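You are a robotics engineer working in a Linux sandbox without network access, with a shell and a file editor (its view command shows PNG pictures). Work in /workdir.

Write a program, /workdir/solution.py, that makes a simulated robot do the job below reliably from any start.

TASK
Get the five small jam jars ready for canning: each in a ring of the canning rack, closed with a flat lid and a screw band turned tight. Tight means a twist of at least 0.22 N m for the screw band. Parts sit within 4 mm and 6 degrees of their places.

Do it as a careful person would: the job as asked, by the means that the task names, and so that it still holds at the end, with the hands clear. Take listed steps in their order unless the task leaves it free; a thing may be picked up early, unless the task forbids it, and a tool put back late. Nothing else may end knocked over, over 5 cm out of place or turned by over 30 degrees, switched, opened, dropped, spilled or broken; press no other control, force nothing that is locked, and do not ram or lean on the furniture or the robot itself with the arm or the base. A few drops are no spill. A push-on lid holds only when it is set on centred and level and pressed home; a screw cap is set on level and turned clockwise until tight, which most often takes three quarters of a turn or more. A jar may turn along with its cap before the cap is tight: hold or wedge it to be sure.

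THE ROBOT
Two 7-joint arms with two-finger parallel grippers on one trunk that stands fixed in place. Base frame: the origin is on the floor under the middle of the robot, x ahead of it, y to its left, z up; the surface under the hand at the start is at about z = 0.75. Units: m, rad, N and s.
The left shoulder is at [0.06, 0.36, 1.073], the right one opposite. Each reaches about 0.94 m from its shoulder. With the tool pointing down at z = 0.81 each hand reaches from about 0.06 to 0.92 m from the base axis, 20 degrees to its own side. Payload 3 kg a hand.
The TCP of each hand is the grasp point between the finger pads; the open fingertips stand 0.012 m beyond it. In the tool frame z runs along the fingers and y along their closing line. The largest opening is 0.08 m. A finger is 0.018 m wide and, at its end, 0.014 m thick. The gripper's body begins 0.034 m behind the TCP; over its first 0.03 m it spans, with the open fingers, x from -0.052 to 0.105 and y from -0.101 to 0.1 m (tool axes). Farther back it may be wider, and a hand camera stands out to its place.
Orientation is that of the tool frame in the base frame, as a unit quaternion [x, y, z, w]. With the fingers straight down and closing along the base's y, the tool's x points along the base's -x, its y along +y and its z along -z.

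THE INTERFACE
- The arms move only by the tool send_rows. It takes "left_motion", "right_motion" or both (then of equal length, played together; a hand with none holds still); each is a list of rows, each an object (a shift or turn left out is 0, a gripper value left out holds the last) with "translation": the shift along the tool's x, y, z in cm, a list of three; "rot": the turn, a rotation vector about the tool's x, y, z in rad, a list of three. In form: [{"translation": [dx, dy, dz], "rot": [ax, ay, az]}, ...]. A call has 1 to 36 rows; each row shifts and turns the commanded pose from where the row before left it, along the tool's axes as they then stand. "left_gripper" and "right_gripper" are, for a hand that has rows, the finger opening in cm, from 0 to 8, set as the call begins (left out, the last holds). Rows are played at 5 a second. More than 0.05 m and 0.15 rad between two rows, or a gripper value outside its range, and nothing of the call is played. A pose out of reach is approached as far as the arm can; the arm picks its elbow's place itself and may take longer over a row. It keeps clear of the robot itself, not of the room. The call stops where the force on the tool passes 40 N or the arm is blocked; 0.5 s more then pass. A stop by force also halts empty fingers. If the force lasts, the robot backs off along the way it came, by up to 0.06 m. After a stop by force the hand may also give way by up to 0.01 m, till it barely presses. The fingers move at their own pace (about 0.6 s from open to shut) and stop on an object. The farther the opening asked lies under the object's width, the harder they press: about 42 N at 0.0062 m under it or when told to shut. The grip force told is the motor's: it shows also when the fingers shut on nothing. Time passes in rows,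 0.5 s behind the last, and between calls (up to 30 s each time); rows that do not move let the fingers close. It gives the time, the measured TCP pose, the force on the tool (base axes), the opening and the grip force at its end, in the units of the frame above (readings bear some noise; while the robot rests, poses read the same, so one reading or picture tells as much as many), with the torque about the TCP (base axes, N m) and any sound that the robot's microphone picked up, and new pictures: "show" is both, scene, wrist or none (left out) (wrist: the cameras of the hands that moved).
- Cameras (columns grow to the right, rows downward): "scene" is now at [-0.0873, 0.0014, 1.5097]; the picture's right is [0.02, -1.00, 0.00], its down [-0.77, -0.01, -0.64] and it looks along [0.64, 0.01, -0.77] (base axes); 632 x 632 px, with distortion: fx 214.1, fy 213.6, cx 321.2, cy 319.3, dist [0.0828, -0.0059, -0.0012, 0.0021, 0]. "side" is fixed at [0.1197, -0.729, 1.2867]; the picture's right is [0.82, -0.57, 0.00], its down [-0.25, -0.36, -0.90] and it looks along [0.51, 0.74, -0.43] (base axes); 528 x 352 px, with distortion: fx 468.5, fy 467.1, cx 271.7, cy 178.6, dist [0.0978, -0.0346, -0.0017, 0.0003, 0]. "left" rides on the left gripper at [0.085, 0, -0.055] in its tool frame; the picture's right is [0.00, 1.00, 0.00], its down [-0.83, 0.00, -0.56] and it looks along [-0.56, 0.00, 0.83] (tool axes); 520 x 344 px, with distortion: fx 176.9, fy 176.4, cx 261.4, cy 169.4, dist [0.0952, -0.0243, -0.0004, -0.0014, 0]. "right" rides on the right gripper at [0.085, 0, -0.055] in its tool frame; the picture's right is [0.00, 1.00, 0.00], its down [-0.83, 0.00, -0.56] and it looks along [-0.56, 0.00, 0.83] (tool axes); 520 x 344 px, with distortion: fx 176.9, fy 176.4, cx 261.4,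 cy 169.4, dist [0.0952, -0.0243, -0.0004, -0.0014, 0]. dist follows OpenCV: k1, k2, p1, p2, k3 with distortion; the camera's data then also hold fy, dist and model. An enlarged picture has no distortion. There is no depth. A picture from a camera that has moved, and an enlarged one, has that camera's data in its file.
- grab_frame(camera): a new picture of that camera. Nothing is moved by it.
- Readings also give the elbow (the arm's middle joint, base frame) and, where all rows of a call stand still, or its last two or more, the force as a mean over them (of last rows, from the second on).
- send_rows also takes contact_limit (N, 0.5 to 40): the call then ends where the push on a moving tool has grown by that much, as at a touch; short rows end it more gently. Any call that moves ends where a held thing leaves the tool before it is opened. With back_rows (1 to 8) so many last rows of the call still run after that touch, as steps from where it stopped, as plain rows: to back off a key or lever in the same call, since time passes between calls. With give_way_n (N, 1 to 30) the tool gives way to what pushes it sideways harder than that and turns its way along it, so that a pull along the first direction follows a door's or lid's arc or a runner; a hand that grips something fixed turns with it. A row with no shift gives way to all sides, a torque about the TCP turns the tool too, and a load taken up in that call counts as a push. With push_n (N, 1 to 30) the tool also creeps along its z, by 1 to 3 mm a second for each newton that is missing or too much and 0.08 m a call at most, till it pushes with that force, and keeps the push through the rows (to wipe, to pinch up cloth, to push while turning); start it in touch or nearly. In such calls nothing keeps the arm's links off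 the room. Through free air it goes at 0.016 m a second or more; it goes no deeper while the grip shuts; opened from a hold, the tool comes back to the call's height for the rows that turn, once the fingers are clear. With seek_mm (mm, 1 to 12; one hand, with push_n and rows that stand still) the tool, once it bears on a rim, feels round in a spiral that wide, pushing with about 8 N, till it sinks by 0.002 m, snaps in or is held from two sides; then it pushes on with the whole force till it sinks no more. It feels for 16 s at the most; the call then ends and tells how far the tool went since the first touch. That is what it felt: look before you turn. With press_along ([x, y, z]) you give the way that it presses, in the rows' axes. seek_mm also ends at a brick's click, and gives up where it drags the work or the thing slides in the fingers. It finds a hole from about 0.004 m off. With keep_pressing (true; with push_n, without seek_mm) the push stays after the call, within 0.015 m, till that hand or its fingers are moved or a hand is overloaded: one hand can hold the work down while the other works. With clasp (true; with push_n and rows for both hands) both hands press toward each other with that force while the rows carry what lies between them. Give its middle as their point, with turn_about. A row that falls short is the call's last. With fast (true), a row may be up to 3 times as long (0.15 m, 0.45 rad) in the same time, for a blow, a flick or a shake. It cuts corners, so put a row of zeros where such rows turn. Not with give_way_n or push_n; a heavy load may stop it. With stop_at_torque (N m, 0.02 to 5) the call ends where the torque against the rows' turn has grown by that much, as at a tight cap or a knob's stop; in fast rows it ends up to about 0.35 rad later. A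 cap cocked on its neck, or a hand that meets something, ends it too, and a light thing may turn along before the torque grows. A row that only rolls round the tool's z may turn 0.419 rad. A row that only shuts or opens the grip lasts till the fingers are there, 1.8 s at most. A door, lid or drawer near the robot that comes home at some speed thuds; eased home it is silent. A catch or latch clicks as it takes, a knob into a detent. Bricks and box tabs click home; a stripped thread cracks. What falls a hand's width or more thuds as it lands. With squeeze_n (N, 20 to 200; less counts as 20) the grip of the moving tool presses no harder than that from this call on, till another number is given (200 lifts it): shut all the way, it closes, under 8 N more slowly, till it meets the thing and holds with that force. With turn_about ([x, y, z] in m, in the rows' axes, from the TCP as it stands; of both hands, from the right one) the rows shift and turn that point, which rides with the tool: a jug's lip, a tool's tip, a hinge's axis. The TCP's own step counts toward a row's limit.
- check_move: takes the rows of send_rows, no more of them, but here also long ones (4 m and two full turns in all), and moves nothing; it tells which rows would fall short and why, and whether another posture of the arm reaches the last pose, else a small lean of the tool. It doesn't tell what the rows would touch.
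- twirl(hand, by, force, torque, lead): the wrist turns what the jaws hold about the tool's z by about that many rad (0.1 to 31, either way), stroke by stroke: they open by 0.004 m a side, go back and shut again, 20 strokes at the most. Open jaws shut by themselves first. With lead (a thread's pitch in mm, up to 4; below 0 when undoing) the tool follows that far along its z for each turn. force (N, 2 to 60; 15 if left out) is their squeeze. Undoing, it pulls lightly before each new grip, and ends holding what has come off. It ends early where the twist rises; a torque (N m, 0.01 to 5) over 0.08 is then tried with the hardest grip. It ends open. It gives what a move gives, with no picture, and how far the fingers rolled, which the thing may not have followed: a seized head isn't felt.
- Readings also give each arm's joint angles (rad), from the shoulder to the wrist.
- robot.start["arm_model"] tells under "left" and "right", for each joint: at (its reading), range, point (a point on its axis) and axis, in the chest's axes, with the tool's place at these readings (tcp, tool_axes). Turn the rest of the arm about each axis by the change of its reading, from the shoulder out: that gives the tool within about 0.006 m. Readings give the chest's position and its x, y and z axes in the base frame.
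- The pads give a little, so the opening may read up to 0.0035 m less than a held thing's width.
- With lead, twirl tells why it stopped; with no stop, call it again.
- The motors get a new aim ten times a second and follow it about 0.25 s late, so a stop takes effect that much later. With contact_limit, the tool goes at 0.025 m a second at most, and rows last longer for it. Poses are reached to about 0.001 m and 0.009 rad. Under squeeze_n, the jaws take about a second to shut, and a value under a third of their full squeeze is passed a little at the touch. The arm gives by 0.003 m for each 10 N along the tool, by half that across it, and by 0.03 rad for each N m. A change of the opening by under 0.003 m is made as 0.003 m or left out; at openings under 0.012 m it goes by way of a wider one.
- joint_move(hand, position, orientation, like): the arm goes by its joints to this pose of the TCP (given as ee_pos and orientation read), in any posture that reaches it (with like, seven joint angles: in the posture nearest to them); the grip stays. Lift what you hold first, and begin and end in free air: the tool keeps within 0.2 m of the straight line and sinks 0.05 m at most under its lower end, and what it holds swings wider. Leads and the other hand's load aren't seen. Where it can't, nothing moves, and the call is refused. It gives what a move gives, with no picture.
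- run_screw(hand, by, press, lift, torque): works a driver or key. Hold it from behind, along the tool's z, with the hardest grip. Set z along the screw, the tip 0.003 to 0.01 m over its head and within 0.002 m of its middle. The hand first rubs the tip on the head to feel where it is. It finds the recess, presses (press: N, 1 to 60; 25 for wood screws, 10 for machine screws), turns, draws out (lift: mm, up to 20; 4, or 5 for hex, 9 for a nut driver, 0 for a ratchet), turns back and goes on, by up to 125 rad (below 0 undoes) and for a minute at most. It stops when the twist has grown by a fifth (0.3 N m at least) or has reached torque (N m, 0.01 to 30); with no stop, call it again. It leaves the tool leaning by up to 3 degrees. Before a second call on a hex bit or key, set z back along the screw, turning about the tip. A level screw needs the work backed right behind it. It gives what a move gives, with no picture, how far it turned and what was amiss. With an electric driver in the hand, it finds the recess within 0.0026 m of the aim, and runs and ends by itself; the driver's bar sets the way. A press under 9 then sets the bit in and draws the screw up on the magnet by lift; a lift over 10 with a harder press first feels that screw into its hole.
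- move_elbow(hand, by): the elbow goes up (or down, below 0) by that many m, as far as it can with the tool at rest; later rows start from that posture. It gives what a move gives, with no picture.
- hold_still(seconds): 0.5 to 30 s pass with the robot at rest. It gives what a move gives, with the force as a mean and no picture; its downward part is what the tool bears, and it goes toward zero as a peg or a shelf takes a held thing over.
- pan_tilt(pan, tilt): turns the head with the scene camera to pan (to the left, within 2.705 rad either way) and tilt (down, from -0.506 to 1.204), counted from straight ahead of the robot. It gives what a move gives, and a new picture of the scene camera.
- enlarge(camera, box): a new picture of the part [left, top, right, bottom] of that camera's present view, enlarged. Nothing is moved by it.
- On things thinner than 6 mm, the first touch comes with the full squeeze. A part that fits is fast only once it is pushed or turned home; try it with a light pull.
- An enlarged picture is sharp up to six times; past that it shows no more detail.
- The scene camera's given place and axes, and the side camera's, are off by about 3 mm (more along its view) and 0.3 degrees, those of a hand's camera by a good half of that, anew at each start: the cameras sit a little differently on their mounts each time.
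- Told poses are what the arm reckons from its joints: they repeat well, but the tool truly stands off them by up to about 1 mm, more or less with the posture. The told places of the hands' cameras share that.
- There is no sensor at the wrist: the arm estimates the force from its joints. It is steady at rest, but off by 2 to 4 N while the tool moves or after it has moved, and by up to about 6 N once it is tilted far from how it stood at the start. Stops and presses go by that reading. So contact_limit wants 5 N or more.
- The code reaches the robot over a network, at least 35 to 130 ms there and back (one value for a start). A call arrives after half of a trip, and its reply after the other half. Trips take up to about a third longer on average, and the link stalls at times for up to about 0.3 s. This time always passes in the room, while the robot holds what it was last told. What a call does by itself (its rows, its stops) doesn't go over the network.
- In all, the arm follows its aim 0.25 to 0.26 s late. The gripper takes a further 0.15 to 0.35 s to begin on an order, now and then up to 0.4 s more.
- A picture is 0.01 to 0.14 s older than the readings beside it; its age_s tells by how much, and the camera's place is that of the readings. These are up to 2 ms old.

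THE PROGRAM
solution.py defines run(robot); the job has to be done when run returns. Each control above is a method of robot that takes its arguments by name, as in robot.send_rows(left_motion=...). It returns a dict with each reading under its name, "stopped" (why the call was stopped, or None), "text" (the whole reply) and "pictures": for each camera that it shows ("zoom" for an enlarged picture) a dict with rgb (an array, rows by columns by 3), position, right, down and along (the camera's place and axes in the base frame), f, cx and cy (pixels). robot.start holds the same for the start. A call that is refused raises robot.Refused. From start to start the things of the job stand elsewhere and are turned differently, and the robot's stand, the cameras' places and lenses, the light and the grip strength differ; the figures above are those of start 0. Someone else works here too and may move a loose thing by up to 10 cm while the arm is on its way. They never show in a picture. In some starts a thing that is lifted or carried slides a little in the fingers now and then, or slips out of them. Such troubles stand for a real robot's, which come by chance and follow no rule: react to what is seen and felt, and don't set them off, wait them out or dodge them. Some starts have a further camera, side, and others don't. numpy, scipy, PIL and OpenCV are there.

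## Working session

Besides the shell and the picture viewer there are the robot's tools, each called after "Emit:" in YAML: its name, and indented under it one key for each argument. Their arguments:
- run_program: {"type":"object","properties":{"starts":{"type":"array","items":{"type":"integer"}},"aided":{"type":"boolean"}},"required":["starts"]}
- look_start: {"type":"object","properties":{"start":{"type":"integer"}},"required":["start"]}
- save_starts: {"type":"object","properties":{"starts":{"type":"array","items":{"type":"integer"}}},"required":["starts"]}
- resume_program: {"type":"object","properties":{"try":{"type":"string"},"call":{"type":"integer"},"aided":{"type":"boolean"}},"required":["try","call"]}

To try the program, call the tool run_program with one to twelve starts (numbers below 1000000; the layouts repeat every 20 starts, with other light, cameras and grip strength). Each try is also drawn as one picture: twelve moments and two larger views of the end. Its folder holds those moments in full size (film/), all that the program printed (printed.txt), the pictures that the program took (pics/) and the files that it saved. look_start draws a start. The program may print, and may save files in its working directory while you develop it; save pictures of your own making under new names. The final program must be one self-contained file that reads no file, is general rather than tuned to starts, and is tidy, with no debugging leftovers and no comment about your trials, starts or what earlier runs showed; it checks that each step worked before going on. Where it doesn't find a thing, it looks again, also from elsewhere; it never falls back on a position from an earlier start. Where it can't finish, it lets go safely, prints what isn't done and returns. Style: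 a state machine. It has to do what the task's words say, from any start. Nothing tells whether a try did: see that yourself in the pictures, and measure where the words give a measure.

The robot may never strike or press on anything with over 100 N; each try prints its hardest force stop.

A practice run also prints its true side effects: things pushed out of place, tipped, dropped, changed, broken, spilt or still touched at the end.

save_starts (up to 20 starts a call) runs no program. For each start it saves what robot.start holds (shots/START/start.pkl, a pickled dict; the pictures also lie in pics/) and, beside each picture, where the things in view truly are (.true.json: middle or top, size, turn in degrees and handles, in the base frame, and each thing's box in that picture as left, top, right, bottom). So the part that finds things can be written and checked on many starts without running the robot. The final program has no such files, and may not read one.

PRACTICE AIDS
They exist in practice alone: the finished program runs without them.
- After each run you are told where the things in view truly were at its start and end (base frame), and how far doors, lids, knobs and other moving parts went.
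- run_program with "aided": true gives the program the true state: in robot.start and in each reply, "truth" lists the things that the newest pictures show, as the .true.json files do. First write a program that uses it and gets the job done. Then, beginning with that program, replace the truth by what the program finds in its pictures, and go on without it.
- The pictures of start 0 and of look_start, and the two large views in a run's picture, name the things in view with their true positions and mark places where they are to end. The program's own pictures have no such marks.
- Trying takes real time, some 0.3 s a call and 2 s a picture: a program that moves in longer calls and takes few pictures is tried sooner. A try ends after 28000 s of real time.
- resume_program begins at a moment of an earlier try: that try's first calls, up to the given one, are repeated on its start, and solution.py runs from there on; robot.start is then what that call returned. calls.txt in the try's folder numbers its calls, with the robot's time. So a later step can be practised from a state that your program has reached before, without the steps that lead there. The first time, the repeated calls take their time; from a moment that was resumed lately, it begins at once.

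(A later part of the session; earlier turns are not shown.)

```bash
cd /workdir && ls && wc -l src/*.py && cat src/a_head.py src/b_vision.py
```

```text
build.sh
collect.py
data.py
dev.py
dump.py
dump.txt
fit0.py
kin.py
lg.sh
lib0.py
mont.py
pics
runs
shots
sol.py
solution.py
src
src_v1
start0
sv.py
svs.py
t1.py
t2.py
t3.py
t4.py
t5.py
t6.py
t_a.py
t_b.py
tr.sh
ts1.py
ts2.py
tv1.py
tv2.py
tv3.py
tv4.py
tv5.py
tv6.py
tv7.py
v
vis.py
  134 src/a_head.py
  204 src/b_vision.py
  200 src/c_survey.py
   60 src/d_close.py
  190 src/e_hand.py
  476 src/f_job.py
 1264 total
"""Closes five jam jars with lid and screw band and stands them in the canning rack.

Each jar is brought to a free spot on the table, gets its lid and band there, is tightened
between both hands and then goes into the farthest free ring.  The head camera finds the
things, the hand cameras measure them.  Units are m, rad, N and s in the base frame.
"""
import itertools
from dataclasses import dataclass, replace

import cv2
import numpy as np
from scipy.spatial.transform import Rotation

# The workplace.  A part's own frame lies in the middle of its underside, z along its axis.
TABLE = 0.75
BOARD = TABLE + 0.012
LID_STAND = BOARD + 0.017
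JARS = 5
JAR_RADIUS, JAR_HEIGHT, CLOSED_HEIGHT = 0.028, 0.074, 0.0775
THREAD_PITCH = 0.005
LID_RADIUS, LID_HEIGHT, LID_SEAT = 0.024, 0.004, 0.072
BAND_RADIUS, BAND_HEIGHT, BAND_SEAT = 0.0275, 0.015, 0.0625
RACK_RADIUS, RACK_FLOOR, RING_TOP, RING_CIRCLE = 0.112, 0.003, 0.025, 0.074

EYE = np.eye(3)
UP = EYE[2]
DEG = np.pi / 180


# ---------------------------------------------------------------- geometry

def turn(vector):
    return Rotation.from_rotvec(vector).as_matrix()


def turn_between(R0, R1):
    """The rotation vector that takes R0 to R1, in R0's axes."""
    return Rotation.from_matrix(R0.T @ R1).as_rotvec()


def norm(v):
    return np.linalg.norm(v, axis=-1)


def unit(v):
    return v / (norm(v)[..., None] + 1e-12)


def level(angle):
    return np.array([np.cos(angle), np.sin(angle), 0.0])


def bearing(v):
    return np.arctan2(v[1], v[0])


def at_height(p, z):
    return np.array([p[0], p[1], z])


def swing(a, b):
    """The shortest rotation that takes direction a to direction b."""
    axis = np.cross(a, b)
    return turn(unit(axis) * np.arctan2(norm(axis), a @ b))


def ramp(x, low, high):
    return np.clip((x - low) / (high - low), 0, 1)


def steps(count, whole=2 * np.pi):
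    return np.arange(count) * whole / count


@dataclass(eq=False)
class Pose:
    p: np.ndarray
    R: np.ndarray
    quality: float = 0.0

    @property
    def axis(self):
        return self.R[:, 2]

    @property
    def tilt(self):
        return np.arccos(np.clip(self.axis[2], -1, 1))

    def point(self, height):
        return self.p + height * self.axis

    def moved(self, shift):
        return Pose(self.p + shift, self.R, self.quality)

    def then(self, other):
        return Pose(self.p + self.R @ other.p, self.R @ other.R, other.quality)

    def inverse(self):
        return Pose(-self.R.T @ self.p, self.R.T, self.quality)

    def upright(self):
        return Pose(self.p, swing(self.axis, UP) @ self.R, self.quality)


@dataclass(frozen=True)
class Part:
    """A kind of part and how it is taken: the TCP's height over its underside, the width read, the opening."""
    name: str
    radius: float
    height: float
    grip_height: float
    width: float
    opening: float


OPEN_JAR = Part("open jar", JAR_RADIUS, JAR_HEIGHT, 0.050, 0.0555, 0.074)
LIDDED_JAR = replace(OPEN_JAR, name="jar with a lid", height=LID_SEAT + LID_HEIGHT)
CLOSED_JAR = replace(OPEN_JAR, name="closed jar", height=CLOSED_HEIGHT)
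JAR_BY_BAND = replace(CLOSED_JAR, grip_height=0.076, width=0.0538, opening=0.068)
LID = Part("lid", LID_RADIUS, LID_HEIGHT, 0.011, 0.047, 0.062)
FLAT_LID = replace(LID, grip_height=0.0125)
BAND = Part("band", BAND_RADIUS, BAND_HEIGHT, BAND_HEIGHT, 0.0538, 0.066)


@dataclass(eq=False)
class Thing:
    """A part on the table.  Of a jar that does not stand, the survey knows only the middle."""
    part: Part
    pose: Pose
    stands: bool = True

    @property
    def middle(self):
        return self.pose.point(self.part.height / 2)


# ---------------------------------------------------------------- outlines of the parts
# An outline takes the camera's place in the part's frame and gives the visible curves as
# rows of (point, tangent, kind of curve).

EDGE, BRIGHT_LINE = 0, 1


def circle(radius, z, count=48, middle=0.0, turns=1.0, rise=0.0, kind=EDGE):
    a = np.arange(int(count * turns)) * 2 * np.pi / count
    out = np.c_[np.cos(a), np.sin(a), 0 * a]
    points = middle + radius * out + np.outer(z + rise * a / (2 * np.pi), UP)
    return np.c_[points, np.cross(UP, out), 0 * a + kind]


def facing(curve, eye):
    return np.sum(np.cross(curve[:, 3:6], UP) * unit(eye - curve[:, :3]), axis=1)


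def near_side(curve, eye):
    return curve[facing(curve, eye) > 0.15]


def flanks(radius, low, high, count, eye):
    spread = np.arccos(min(1.0, radius / norm(eye[:2])))
    return np.array([[*(radius * level(bearing(eye) + side * spread) + z * UP), *UP, EDGE]
                     for side in (-1, 1) for z in np.linspace(low, high, count)])


def around(radius, first=0.0):
    return [radius * level(a + first) for a in steps(JARS)]


def jar_mouth(eye):
    """The white thread, without the part of it that the jam hides."""
    thread = circle(0.0233, 0.0638, 72, turns=1.4, rise=THREAD_PITCH, kind=BRIGHT_LINE)
    toward, climb = facing(thread, eye), unit(eye - thread[:, :3])[:, 2]
    over_jam = thread[:, 2] + 0.002 * climb / np.maximum(-toward, 1e-3) > 0.0675
    return thread[(toward > 0) | (over_jam & (climb > 0.2))]


def jar_body(eye):
    return np.vstack([flanks(JAR_RADIUS, 0.005, 0.052, 20, eye), near_side(circle(0.027, 0.002), eye)])


def jar_side(eye):
    return np.vstack([jar_mouth(eye), jar_body(eye), flanks(0.0225, 0.062, 0.073, 4, eye)])


def lid_top(eye):
    return np.vstack([circle(LID_RADIUS, LID_HEIGHT, 64), circle(0.01895, LID_HEIGHT, 32),
                      circle(0.0169, 0.0033, 24), circle(0.0068, 0.0042, 8)])


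def band_top(eye):
    return np.vstack([circle(0.0261, BAND_HEIGHT, 64), circle(0.0203, BAND_HEIGHT, 64),
                      near_side(circle(0.0271, 0.001), eye)])


def raised(outline, height):
    return lambda eye: outline(eye - height * UP) + np.r_[height * UP, 0, 0, 0, 0]


lidded_top, closed_top = raised(lid_top, LID_SEAT), raised(band_top, BAND_SEAT)


def closed_side(eye):
    rims = [near_side(circle(0.0268, z), eye) for z in (BAND_SEAT, CLOSED_HEIGHT)]
    return np.vstack([jar_body(eye), flanks(0.0268, BAND_SEAT, CLOSED_HEIGHT, 8, eye)] + rims)


def rack_plate(eye):
    holes = [0.0] + around(0.030, np.pi / JARS) + around(0.094, np.pi / JARS)
    return np.vstack([circle(RACK_RADIUS, RACK_FLOOR, 96)] + [circle(0.0057, RACK_FLOOR, 10, h) for h in holes])


# How far a fit may move from its guess: x, y, z and the turns about x, y, z.
LEVEL = (0.1, 0.1, 0.001, 1e-6, 1e-6, 1e-6)
FLAT = (0.1, 0.1, 0.02, 1e-6, 1e-6, 1e-6)
TILTED = (0.1, 0.1, 0.02, 0.3, 0.3, 1e-6)
SWIVELLED = (0.1, 0.1, 0.003, 1e-6, 1e-6, 1.0)
FAINT = 0.02
LEANS = [turn(16 * DEG * level(a)) for a in steps(8)]


# ---------------------------------------------------------------- pictures

def blur(image, sigma):
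    return cv2.GaussianBlur(image, (0, 0), sigma)


class View:
    """An undistorted picture with its camera, in which outlines are found."""

    def __init__(self, picture, shift=0.0):
        self.rgb = picture["rgb"].astype(np.float32)
        self.eye = np.array(picture["position"]) + shift
        self.axes = Rotation.from_matrix([picture["right"], picture["down"], picture["along"]]).as_matrix()
        self.focus = picture["f"]
        self.middle = np.array([picture["cx"], picture["cy"]])
        self.light = blur(self.rgb.mean(axis=2), 8) + 8
        red, green, blue = np.log(blur(self.rgb, 1) + 6).transpose(2, 0, 1)
        self.hue, self.warmth, self.green = red - 2 * green + blue, red - blue, green
        self.tensors = {}

    def project(self, points):
        d = (points - self.eye) @ self.axes.T
        return self.middle + self.focus * d[..., :2] / np.maximum(d[..., 2:], 1e-3)

    def on_plane(self, pixel, z):
        ray = np.r_[(pixel - self.middle) / self.focus, 1] @ self.axes
        return self.eye + ray * (z - self.eye[2]) / ray[2]

    @staticmethod
    def sample(image, pixels):
        grid = pixels.reshape(-1, pixels.shape[-2], 2).astype(np.float32)
        return cv2.remap(image, grid, None, cv2.INTER_LINEAR).reshape(pixels.shape[:-1] + image.shape[2:])

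    def tensor(self, kind, sigma):
        """The local line or edge contrast as a 2 x 2 tensor for each pixel."""
        key = (kind, round(sigma, 1))
        if key not in self.tensors:
            if kind == BRIGHT_LINE:
                blue = blur(self.rgb[..., 2], sigma) * sigma ** 2 / 4
                parts = [-cv2.Sobel(blue, -1, *order) / self.light for order in ((2, 0), (1, 1), (0, 2))]
            else:
                soft = blur(self.rgb, sigma) * np.hypot(sigma, 1) / 8
                gx, gy = (cv2.Sobel(soft, -1, *order) / self.light[..., None] for order in ((1, 0), (0, 1)))
                parts = [(a * b).mean(axis=2) for a, b in ((gx, gx), (gx, gy), (gy, gy))]
            self.tensors[key] = np.dstack(parts).astype(np.float32)
        return self.tensors[key]

    def contrast(self, pixels, normals, kinds, per_mm, coarse=False):
        """How strongly a curve with these normals shows at these pixels."""
        result = np.zeros(pixels.shape[:-1])
        for kind in np.unique(kinds):
            chosen = kinds == kind
            width = (0.8 if coarse else 0.5) if kind == BRIGHT_LINE else (0.6 if coarse else 0.2)
            t = self.sample(self.tensor(kind, max(0.8, round(width * per_mm * 4) / 4)), pixels[..., chosen, :])
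            nx, ny = normals[chosen].T
            across = t[..., 0] * nx * nx + 2 * t[..., 1] * nx * ny + t[..., 2] * ny * ny
            along = abs(t[..., 0] + t[..., 2] - across)
            result[..., chosen] = across - along if kind == BRIGHT_LINE else np.sqrt(abs(across)) - np.sqrt(along)
        return np.maximum(result, 0)

    def curves(self, outline, pose):
        rows = outline(pose.R.T @ (self.eye - pose.p))
        points = rows[:, :3] @ pose.R.T + pose.p
        pixels = self.project(points)
        tangents = unit(self.project(points + 1e-4 * rows[:, 3:6] @ pose.R.T) - pixels)
        per_mm = self.focus / max((points.mean(axis=0) - self.eye) @ self.axes[2], 0.03) / 1000
        return points, pixels, tangents[:, ::-1] * [1, -1], rows[:, 6], per_mm

    def search(self, outline, guess, span):
        """Slides the outline about level, and gives the pose where it shows best."""
        points, _, normals, kinds, per_mm = self.curves(outline, guess)
        line = np.linspace(-span, span, 2 * int(span / 0.0015) + 1)
        shifts = np.stack(np.meshgrid(line, line, [0.0]), axis=-1).reshape(-1, 3)
        c = self.contrast(self.project(points[::2] + shifts[:, None]), normals[::2], kinds[::2], per_mm, True)
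        scores = (c / (c + 3 * FAINT)).mean(axis=1)
        return Pose(guess.p + shifts[scores.argmax()], guess.R, scores.max())

    def refine(self, outline, pose, freedom):
        """Draws the outline onto the curves next to it; the quality is the share that lies on them."""
        stiffness, moved = 1 / np.square(freedom), np.zeros(6)
        for reach_mm in (2.5, 2.5, 2, 1.5, 1.5, 1, 1, 0.7, 0.7):
            points, pixels, normals, kinds, per_mm = self.curves(outline, pose)
            d = np.linspace(-1, 1, 21) * max(reach_mm * per_mm, 2)
            c = self.contrast(pixels + d[:, None, None] * normals, normals, kinds, per_mm)
            i = np.arange(len(points))
            k = np.clip((c / (c + 4 * FAINT) * np.exp(-(d / d[-1]) ** 2)[:, None]).argmax(axis=0), 1, 19)
            for _ in range(3):
                k = np.clip(k + np.argmax([c[k - 1, i], c[k, i], c[k + 1, i]], axis=0) - 1, 1, 19)
            before, peak, after = c[k - 1, i], c[k, i], c[k + 1, i]
            found = peak >= np.maximum(before, after)
            bend = np.minimum(2 * (before - 2 * peak + after), -1e-9)
            offset = d[k] + found * (d[1] - d[0]) * (before - after) / bend
            weight = found * peak / (peak + FAINT) / (1 + (offset / (0.35 * d[-1])) ** 2) ** 2
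            pivot = points.mean(axis=0)
            ways = [*EYE] + [np.cross(axis, points - pivot) for axis in EYE]
            J = np.array([np.sum((self.project(points + 1e-5 * way) - pixels) * normals, axis=1) for way in ways]) / 1e-5
            step = np.linalg.solve((J * weight) @ J.T + np.diag(stiffness), J @ (weight * offset) - stiffness * moved)
            moved += step
            Q = turn(step[3:])
            pose = Pose(pivot + Q @ (pose.p - pivot) + step[:3], Q @ pose.R, weight.mean())
        return pose

    def locate(self, outline, guesses, span, freedom, keep=4):
        found = sorted((self.search(outline, guess, span) for guess in guesses), key=lambda f: -f.quality)
        return best(self.refine(outline, f, freedom) for f in found[:keep])


def best(poses):
    return max(poses, key=lambda pose: pose.quality)


def centred(middle, height, turns):
    """Poses of a part of this height with its middle at this point."""
    return [Pose(middle - R[:, 2] * height / 2, R) for R in turns]


def spun(turns, count):
    return [R @ turn(a * UP) for R in turns for a in steps(count)]
```

```bash
cd /workdir && cat src/c_survey.py src/d_close.py
```

```text
# ---------------------------------------------------------------- the survey of the table

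def stitch(pictures):
    """One picture from overlapping enlargements of the same camera."""
    focus, size, middle = 1000.0, (1600, 600), (800.0, 270.0)
    total = count = 0
    for picture in pictures:
        k = focus / picture["f"]
        warp = np.array([[k, 0, middle[0] - k * picture["cx"]], [0, k, middle[1] - k * picture["cy"]]])
        inside = np.pad(np.ones(np.subtract(picture["rgb"].shape[:2], 4), np.float32), 2)
        weight = blur(cv2.warpAffine(inside, warp, size), 2)[..., None] ** 4 + 1e-9
        total += weight * cv2.warpAffine(picture["rgb"].astype(np.float32), warp, size, borderMode=cv2.BORDER_REPLICATE)
        count += weight
    return dict(pictures[0], rgb=total / count, f=focus, cx=middle[0], cy=middle[1])


def ring_places(rack):
    return [rack.p + rack.R @ (middle + RACK_FLOOR * UP) for middle in around(RING_CIRCLE)]


class Survey:
    """Where the things lie, to about a centimetre, as the head camera shows them."""

    XS, YS = np.arange(0.33, 0.97, 0.003), np.arange(-0.72, 0.75, 0.003)

    def __init__(self, view, known_rack=None):
        self.view = view
        front = view.project(self.ground(TABLE)[(abs(self.YS) < 0.35)][:, self.XS < 0.48])
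        hue, warmth, green = (image - np.median(view.sample(image, front)) for image in (view.hue, view.warmth, view.green))
        self.jam, self.gold, self.steel = ramp(hue, 0.15, 0.5), ramp(-hue, 0.45, 0.85), ramp(-warmth, 0.15, 0.55)
        self.dark = np.maximum(self.jam, ramp(-green, 0.3, 0.7))
        self.unexplained = self.find_table()
        self.board, self.board_half = self.find_board()
        self.rack = self.find_rack(known_rack)
        self.racked = [place for place in ring_places(self.rack) if self.holds_closed_jar(place)]
        for place in self.racked:
            self.explain(place, JAR_RADIUS + 0.008, CLOSED_HEIGHT + 0.005)
        self.things = [*self.find_closed_jars(), *self.find_open_jars(), *self.find_lidded_jars(),
                       *self.find_fallen_jars(), *self.find_bands(), *self.find_lids()]

    def all(self, part):
        return [thing for thing in self.things if thing.part == part]

    def ground(self, z):
        return np.stack(np.meshgrid(self.XS, self.YS, [z]), axis=-1)[:, :, 0]

    def from_above(self, points):
        return np.log(self.view.sample(self.view.rgb, self.view.project(points)) + 6)

    def find_table(self):
        """The part of the picture between the table's two ends."""
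        flat = self.from_above(self.ground(TABLE))
        change = cv2.dilate(norm(flat[4:] - flat[:-4]), np.ones((5, 1)))
        ends = self.YS[2:-2][np.percentile(change, 35, axis=1) > 0.2]
        left, right = min(ends[ends > 0.3], default=self.YS[-1]), max(ends[ends < -0.3], default=self.YS[0])
        corners = np.array([[x, y, TABLE] for x in (0.28, 1.04) for y in (left + 0.01, right - 0.01)])
        mask = np.zeros_like(self.jam)
        return cv2.fillConvexPoly(mask, cv2.convexHull(self.view.project(corners).astype(np.int32)), 1)

    def find_board(self):
        """The light rectangle on the table, as its pose and its half sides."""
        def sides(profile, places):
            rise = profile[4:] - profile[:-4]
            strength = np.triu(rise[:, None] - rise, 50)
            return places[2:-2][list(np.unravel_index(strength.argmax(), strength.shape))], strength.max()

        tries = []
        for angle in np.arange(-8, 8.5) * DEG:
            R = turn(angle * UP)
            points = self.ground(BOARD) @ R.T
            green = self.from_above(points)[..., 1]
            xs, sharpness = sides(np.median(green[abs(self.YS) < 0.3], axis=0), self.XS)
            across = (self.XS > xs[0]) & (self.XS < xs[1])
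            if across.any():
                on_table = self.view.sample(self.unexplained, self.view.project(points[:, across])).min(axis=1) > 0
                on_table &= np.roll(on_table, 12) & np.roll(on_table, -12)
                ys, _ = sides(np.percentile(green[on_table][:, across], 75, axis=1), self.YS[on_table])
                tries.append((sharpness, Pose(R @ [xs.mean(), ys.mean(), 0], R), np.array([np.ptp(xs), np.ptp(ys)]) / 2))
        return max(tries, key=lambda t: t[0], default=(0, Pose(np.zeros(3), EYE), np.zeros(2)))[1:]

    def off_board(self, points):
        """The distance from the board's rim, below 0 on the board."""
        d = abs((points - self.board.p) @ self.board.R)[..., :2] - self.board_half
        return norm(np.maximum(d, 0)) + np.minimum(d.max(axis=-1), 0)

    def floor(self, p):
        return BOARD if self.off_board(p) < 0 else TABLE

    def without(self, mask, base, radius, height):
        rim = np.vstack([circle(radius, z, 24, base)[:, :3] for z in (0, height)])
        return cv2.fillConvexPoly(mask, cv2.convexHull(self.view.project(rim).astype(np.int32)), 0)

    def explain(self, base, radius, height):
        """Takes the picture of an upright cylinder out of the further search."""
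        self.without(self.unexplained, base, radius, height)

    def blobs(self, colour, sigma, least, most=12):
        """The middles of the unexplained patches of this colour, the strongest first."""
        left = np.ones_like(colour)
        for _ in range(most):
            _, peak, _, pixel = cv2.minMaxLoc(blur(colour * left * self.unexplained, sigma))
            if peak < least:
                return
            yield np.array(pixel, float)
            cv2.circle(left, pixel, 2 * sigma, 0, -1)

    def share(self, colour, curve):
        return self.view.sample(colour, self.view.project(curve[:, :3])).mean()

    def seen_at(self, pixel, height):
        """The point that shows at this pixel, so high over the table or the board."""
        floor = self.floor(self.view.on_plane(pixel, BOARD + height))
        return self.view.on_plane(pixel, floor + height)

    def find_rack(self, known):
        turns = [turn(a * UP) for a in steps(12, 2 * np.pi / JARS)]
        if known is not None:
            rack = self.view.locate(rack_plate, [Pose(at_height(known.p, BOARD), known.R)], 0.02, SWIVELLED)
            if rack.quality > 0.25:
                return rack
        pixel = cv2.minMaxLoc(blur((self.steel - cv2.blur(self.steel, (351, 351))) * self.unexplained, 40))[3]
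        middle = self.view.search(lambda eye: circle(RACK_RADIUS, RACK_FLOOR),
                                  Pose(self.view.on_plane(np.array(pixel), BOARD), EYE), 0.08).p
        return self.view.locate(rack_plate, [Pose(middle, R) for R in turns], 0.006, SWIVELLED)

    def wall_share(self, colour, jar, heights):
        wall = np.vstack([circle(JAR_RADIUS, z, 24) for z in heights])
        return self.share(colour, wall[facing(wall, self.view.eye - jar.p) > 0.3, :3] + jar.p)

    def shows_closed(self, jar):
        return (jar.quality > 0.18 and self.share(self.steel, circle(0.011, CLOSED_HEIGHT, 12, jar.p)) > 0.4
                and self.wall_share(self.gold, jar, [0.07]) > 0.2 and self.wall_share(self.dark, jar, [0.055]) > 0.4)

    def shows_lidded(self, jar):
        return (jar.quality > 0.36 and self.share(self.steel, circle(0.016, CLOSED_HEIGHT, 16, jar.p)) > 0.75
                and self.wall_share(self.dark * self.unexplained, jar, [0.008, 0.045, 0.054]) > 0.4)

    def holds_closed_jar(self, place):
        jar = self.view.locate(closed_top, [Pose(place, EYE)], 0.005, LEVEL)
        return self.shows_closed(jar) and norm(jar.p - place) < 0.011

    def standing_jar(self, part, jar):
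        self.explain(jar.p, JAR_RADIUS + 0.006, part.height + 0.005)
        return Thing(part, jar)

    def find_closed_jars(self):
        for pixel in self.blobs(self.gold, 14, 0.12):
            guess = Pose(self.seen_at(pixel, 0.072) - 0.072 * UP, EYE)
            jar = self.view.locate(closed_top, [guess], 0.027, LEVEL)
            if self.shows_closed(jar):
                yield self.standing_jar(CLOSED_JAR, jar)

    def find_open_jars(self):
        for pixel in self.blobs(self.jam, 12, 0.22):
            guesses = centred(self.seen_at(pixel, 0.055) - 0.018 * UP, JAR_HEIGHT, spun([EYE], 4))
            jar = self.view.locate(jar_mouth, guesses, 0.03, LEVEL, keep=2)
            if jar.quality > 0.33 and self.share(self.jam * self.unexplained, circle(0.012, 0.0675, 12, jar.p)) > 0.6:
                yield self.standing_jar(OPEN_JAR, jar)

    def steel_discs(self):
        """The lids off the rack, as if all lay on their stands."""
        off_rack = self.steel * self.without(np.ones_like(self.steel), self.rack.p, RACK_RADIUS + 0.005, RING_TOP)
        for pixel in self.blobs(off_rack - cv2.blur(off_rack * self.unexplained, (121, 121)), 10, 0.25):
            guess = Pose(self.view.on_plane(pixel, LID_STAND), EYE)
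            lid = self.view.locate(lambda eye: circle(LID_RADIUS, LID_HEIGHT), [guess], 0.015, (0.1, 0.1, 0.03, 1e-6, 1e-6, 1e-6))
            if lid.quality > 0.22:
                yield self.view.project(lid.point(LID_HEIGHT)), lid.quality

    def find_lidded_jars(self):
        for pixel, quality in self.steel_discs():
            jar = Pose(self.seen_at(pixel, LIDDED_JAR.height) - LIDDED_JAR.height * UP, EYE, quality)
            if self.shows_lidded(jar):
                yield self.standing_jar(LIDDED_JAR, jar)

    def find_fallen_jars(self):
        rows, columns = np.indices(self.jam.shape)
        for pixel in self.blobs(self.jam, 12, 0.22):
            for _ in range(3):
                weight = self.jam * self.unexplained * (np.hypot(columns - pixel[0], rows - pixel[1]) < 48)
                pixel = np.array([np.sum(weight * columns), np.sum(weight * rows)]) / weight.sum()
            middle = self.seen_at(pixel, 0.035)
            self.explain(middle - 0.025 * UP, 0.048, 0.05)
            yield Thing(OPEN_JAR, Pose(middle - 0.035 * UP, EYE), stands=False)

    def find_bands(self):
        for pixel in self.blobs(self.gold, 14, 0.12):
            middle = self.seen_at(pixel, BAND_HEIGHT / 2)
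            band = self.view.locate(band_top, centred(middle, BAND_HEIGHT, [EYE] + LEANS), 0.027,
                                    (0.1, 0.1, 0.001, 0.2, 0.2, 1e-6))
            if band.quality > 0.22:
                self.explain(band.p, BAND_RADIUS + 0.006, BAND_HEIGHT + 0.002)
                yield Thing(BAND, band)

    def find_lids(self):
        for pixel, quality in self.steel_discs():
            lid = Pose(self.view.on_plane(pixel, LID_STAND + LID_HEIGHT) - LID_HEIGHT * UP, EYE, quality)
            self.explain(lid.p, LID_RADIUS + 0.006, LID_HEIGHT)
            yield Thing(LID, lid)


# ---------------------------------------------------------------- close looks with a hand camera

SEEN = 0.33   # the least quality of a fit that counts as found
SURE = 0.55   # a fit this good ends the search for other explanations
ON_SIDE = [turn(a * UP) @ turn(np.pi / 2 * EYE[1]) for a in steps(36)]
TIPS = [EYE] + [turn(8 * DEG * level(a)) for a in steps(4)]


def on_floors(p, floors, turns=(EYE,)):
    return [Pose(at_height(p, z), R) for z in floors for R in turns]


def first_sure(view, span, *attempts):
    """Tries one (outline, guesses, freedom) after the other, until a fit is sure."""
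    fits = []
    for outline, guesses, freedom in attempts:
        fits.append(view.locate(outline, guesses, span, freedom, keep=8))
        if fits[-1].quality >= SURE:
            break
    return best(fits)


def find_lid(view, lid):
    return view.locate(lid_top, on_floors(lid.middle, (LID_STAND, BOARD, TABLE)), 0.035, TILTED)


def find_band(view, band):
    leaning = centred(at_height(band.middle, TABLE + 0.015), BAND_HEIGHT, LEANS)
    return first_sure(view, 0.03, (band_top, on_floors(band.middle, (BOARD, TABLE)), TILTED), (band_top, leaning, TILTED))


def find_jar(view, jar):
    top, side, spins = {OPEN_JAR: (jar_mouth, jar_side, 6), LIDDED_JAR: (lidded_top, jar_side, 1),
                        CLOSED_JAR: (closed_top, closed_side, 1)}[jar.part]
    leaning = centred(at_height(jar.middle, TABLE + 0.043), JAR_HEIGHT, spun(LEANS, min(spins, 4)))
    lying = centred(at_height(jar.middle, TABLE + JAR_RADIUS), JAR_HEIGHT, spun(ON_SIDE, min(spins, 4)))
    return first_sure(view, 0.03, (top, on_floors(jar.middle, (BOARD, TABLE), spun([EYE], spins)), TILTED),
                      (top, leaning, TILTED), (side, lying, SWIVELLED))


FINDERS = {OPEN_JAR: find_jar, LIDDED_JAR: find_jar, CLOSED_JAR: find_jar, LID: find_lid, BAND: find_band}


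def with_thread_start(view, jar):
    """The fit with the thread's ends in their places, which makes its height exact."""
    screwed = (Pose(jar.point(THREAD_PITCH * a / (2 * np.pi)), jar.R @ turn(a * UP)) for a in steps(18) - np.pi)
    return best(view.refine(jar_mouth, pose, FLAT) for pose in screwed)


def find_standing_jar(view, jar, span=0.015):
    if jar.part == OPEN_JAR:
        return with_thread_start(view, view.locate(jar_mouth, [Pose(jar.pose.p, R) for R in spun([EYE], 8)], span, FLAT))
    return view.locate(lidded_top if jar.part == LIDDED_JAR else closed_top, [Pose(jar.pose.p, EYE)], span, FLAT)


def find_near(view, outline, guess, span=0.008, rises=(0.0,)):
    """A part that is about where it is expected, but may have shifted or tipped."""
    return view.locate(outline, [Pose(guess.p + z * UP, R @ guess.R) for z in rises for R in TIPS], span, TILTED)
```

```bash
cd /workdir && cat src/e_hand.py
```

```text
# ---------------------------------------------------------------- the hands

DOWN = np.diag([-1.0, 1.0, -1.0])
FINGERTIP = 0.012
MAX_OPENING = 0.08
MAX_STRETCH = 0.705     # from the shoulder to the wrist
MAX_ROLL = 135 * DEG    # of the last joint, from the middle of its range
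GIVE = 0.0003           # m for each N along the tool


class Trouble(Exception):
    """A step did not work out.  The job goes on from a new survey."""


def hand_points(opening):
    """Points on the outside of the fingers, the gripper's body, its camera and the wrist."""
    product = itertools.product
    fingers = [(x, side * (opening / 2 + out), z) for x, side in product((-0.01, 0.01), (-1, 1))
               for out, z in ((0, FINGERTIP), (0.014, FINGERTIP), (0.021, -0.01), (0.027, -0.03))]
    body = product((-0.032, 0, 0.032), np.linspace(-0.101, 0.101, 9), (-0.034, -0.09))
    back = product((-0.052,), (-0.04, 0, 0.04), (-0.04, -0.064))
    camera = product((0.06, 0.085, 0.105), (-0.02, 0.02), (-0.034, -0.075))
    wrist = [circle(radius, z, 12)[:, :3] for radius, z in ((0.055, -0.13), (0.06, -0.17), (0.075, -0.22))]
    return np.vstack([fingers, list(body), list(back), list(camera)] + wrist)


def grip_in_part(height, spin, tilt):
    """The tool in a round part's frame.  A tilt above 0 raises the camera."""
    return Pose(height * UP, turn(spin * UP) @ turn(tilt * EYE[1]) @ DOWN)


class Hand:
    """One arm with its gripper and camera."""

    def __init__(self, robot, side, readings):
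        self.robot, self.side, self.readings = robot, side, readings
        self.sign = 1 if side == "left" else -1
        self.shoulder = np.array([0.06, self.sign * 0.36, 1.073])
        self.home = Pose(np.array([0.32, self.sign * 0.58, 1.0]), DOWN)
        picture = robot.start["pictures"][side]
        self.lens = {key: picture[key] for key in ("f", "cx", "cy")}
        self.picture_size = np.array(picture["rgb"].shape[1::-1])
        axes = np.transpose([picture["right"], picture["down"], picture["along"]])
        self.camera = self.pose.inverse().then(Pose(np.array(picture["position"]), axes))
        self.camera_error = self.home_joints = self.load = None

    def reading(self, name):
        return self.readings[f"{self.side}_{name}"]

    @property
    def pose(self):
        return Pose(np.array(self.reading("ee_pos")), Rotation.from_quat(self.reading("orientation")).as_matrix())

    @property
    def opening(self):
        return self.reading("gripper_width")

    def middle_yaw(self, p):
        return bearing(p - self.shoulder) - self.sign * 45 * DEG

    def roll(self, pose):
        """How far the last joint stands from the middle of its range, counter-clockwise from above."""
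        yaw = bearing(-(swing(pose.axis, -UP) @ pose.R)[:, 0])
        return (yaw - self.middle_yaw(pose.p) + np.pi) % (2 * np.pi) - np.pi

    def upright(self, p, roll):
        return Pose(p, turn((self.middle_yaw(p) + roll) * UP) @ DOWN)

    def stretch(self, pose):
        arm = pose.point(-0.207) - self.shoulder
        along = arm @ pose.axis
        return np.hypot(along, norm(arm - along * pose.axis) - 0.088)

    def way(self, start, goal, step=0.045, turn_step=0.135):
        """Poses along a straight line.  A tool that points down turns the way that its last joint allows."""
        shift, whole = goal.p - start.p, turn_between(start.R, goal.R)
        steep = max(start.axis[2], goal.axis[2]) > -0.7
        yaws = [self.middle_yaw(pose.p) + self.roll(pose) for pose in (start, goal)]
        angle = norm(whole) if steep else abs(yaws[1] - yaws[0]) + np.arccos(np.clip(start.axis @ goal.axis, -1, 1))

        def turned(share):
            if steep:
                return start.R @ turn(share * whole)
            axis = unit(start.axis + share * (goal.axis - start.axis))
            return swing(-UP, axis) @ turn((yaws[0] + share * (yaws[1] - yaws[0])) * UP) @ DOWN

        count = int(max(norm(shift) / step, angle / turn_step)) + 1
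        shares = (np.arange(count) + 0.5) / count if count > 1 else []
        return [Pose(start.p + share * shift, turned(share)) for share in [*shares, 1.0]]

    def rows(self, goals, **pace):
        poses = [self.pose]
        for goal in goals:
            poses += self.way(poses[-1], goal, **pace)
        return [{"translation": (100 * a.R.T @ (b.p - a.p)).tolist(), "rot": turn_between(a.R, b.R).tolist()}
                for a, b in zip(poses, poses[1:])]

    def send(self, rows, opening=None, **options):
        """Plays rows and tells why they were stopped, if they were."""
        if opening is not None:
            options[f"{self.side}_gripper"] = 100 * min(opening, MAX_OPENING)
        for first in range(0, len(rows), 36):
            self.readings.update(self.robot.send_rows(**{f"{self.side}_motion": rows[first:first + 36]}, **options))
            if self.readings["stopped"]:
                break
        return self.readings["stopped"]

    def move(self, *goals, opening=None, **pace):
        stopped = self.send(self.rows(goals, **pace), opening)
        if stopped or norm(self.pose.p - goals[-1].p) > 0.012 or norm(turn_between(self.pose.R, goals[-1].R)) > 5 * DEG:
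            raise Trouble(f"the {self.side} hand did not get through: {stopped}")

    def settle(self, goal, tolerance=0.0007):
        for _ in range(3):
            if norm(self.pose.p - goal.p) < tolerance and norm(turn_between(self.pose.R, goal.R)) < 0.6 * DEG:
                return
            self.move(goal)

    def feel(self, goal, slack, force=7, step=0.004):
        """Goes to the goal slowly and gives the way that is left.  A touch farther off than the slack is tried again."""
        for _ in range(3):
            before = self.pose.p
            stopped = self.send(self.rows([goal], step=step), contact_limit=force)
            if not stopped or norm(self.pose.p - goal.p) < slack or norm(self.pose.p - before) < 0.002:
                break
        return norm(self.pose.p - goal.p)

    def spin(self, angle, step=0.4):
        """Turns the tool about its own axis, counter-clockwise from above."""
        count = int(abs(angle) / step) + 1
        self.send([{"rot": [0, 0, -angle / count]}] * count)

    def grip(self, opening):
        self.send([{}], opening)

    def holds(self, part):
        return abs(self.opening - part.width) < 0.0035

    def straighten(self):
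        """Brings the parked arm back into the posture that it first had there."""
        joints = self.reading("joint angles")
        if self.home_joints is None:
            self.home_joints = joints
        elif abs(np.subtract(joints, self.home_joints)).max() > 0.3:
            self.readings.update(self.robot.joint_move(hand=self.side, position=self.home.p.tolist(), like=self.home_joints,
                                                       orientation=Rotation.from_matrix(self.home.R).as_quat().tolist()))

    def look(self, points, margin):
        """An enlarged picture that holds these points, each with this margin around it."""
        camera = self.pose.then(self.camera)
        d = (np.atleast_2d(points) - camera.p) @ camera.R
        slope, half = d[:, :2] / d[:, 2:], margin * norm(d)[:, None] / d[:, 2:] ** 2
        low, high = self.lens["f"] * (slope - half).min(axis=0), self.lens["f"] * (slope + half).max(axis=0)
        size = self.picture_size * np.clip(max((high - low) / self.picture_size), 0.2, 1)
        corner = np.clip([self.lens["cx"], self.lens["cy"]] + (low + high - size) / 2, 0, self.picture_size - size)
        box = [int(v) for v in (*corner, *(corner + size))]
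        picture = self.robot.enlarge(camera=self.side, box=box)["pictures"]["zoom"]
        return View(picture, 0.0 if self.camera_error is None else -self.pose.R @ self.camera_error)


# ---------------------------------------------------------------- room for the hands

class Room:
    """The things on the table as upright cylinders."""

    def __init__(self, survey, lid_stands, apart_from=None):
        self.survey = survey
        cylinders = [(*survey.rack.p[:2], RACK_RADIUS, BOARD + RING_TOP)]
        cylinders += [(*p[:2], JAR_RADIUS, p[2] + CLOSED_HEIGHT) for p in survey.racked]
        cylinders += [(*p[:2], 0.036, LID_STAND) for p in lid_stands
                      if apart_from is None or norm((p - apart_from.middle)[:2]) > 0.03]
        for thing in survey.things:
            if thing is not apart_from:
                part = thing.part
                top = thing.pose.p[2] + part.height + part.radius * np.sin(thing.pose.tilt)
                cylinders.append((*thing.middle[:2], *((part.radius, top) if thing.stands else (0.046, TABLE + 0.085))))
        self.x, self.y, self.radius, self.top = np.transpose(cylinders)

    def clearance(self, pose, points):
        """The least gap from these points of the tool to anything.

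        Sideways gaps count less, as the survey knows places less well than heights; gaps to
        the table count more, as fingertips have to come close to it.
        """
        points = points @ pose.R.T + pose.p
        beside = np.hypot(points[:, :1] - self.x, points[:, 1:2] - self.y) - self.radius - 0.006
        board = np.maximum(self.survey.off_board(points) - 0.006, 4 * (points[:, 2] - BOARD))
        return min(np.maximum(beside, 2 * (points[:, 2:] - self.top)).min(), board.min(), 4 * (points[:, 2].min() - TABLE))
```

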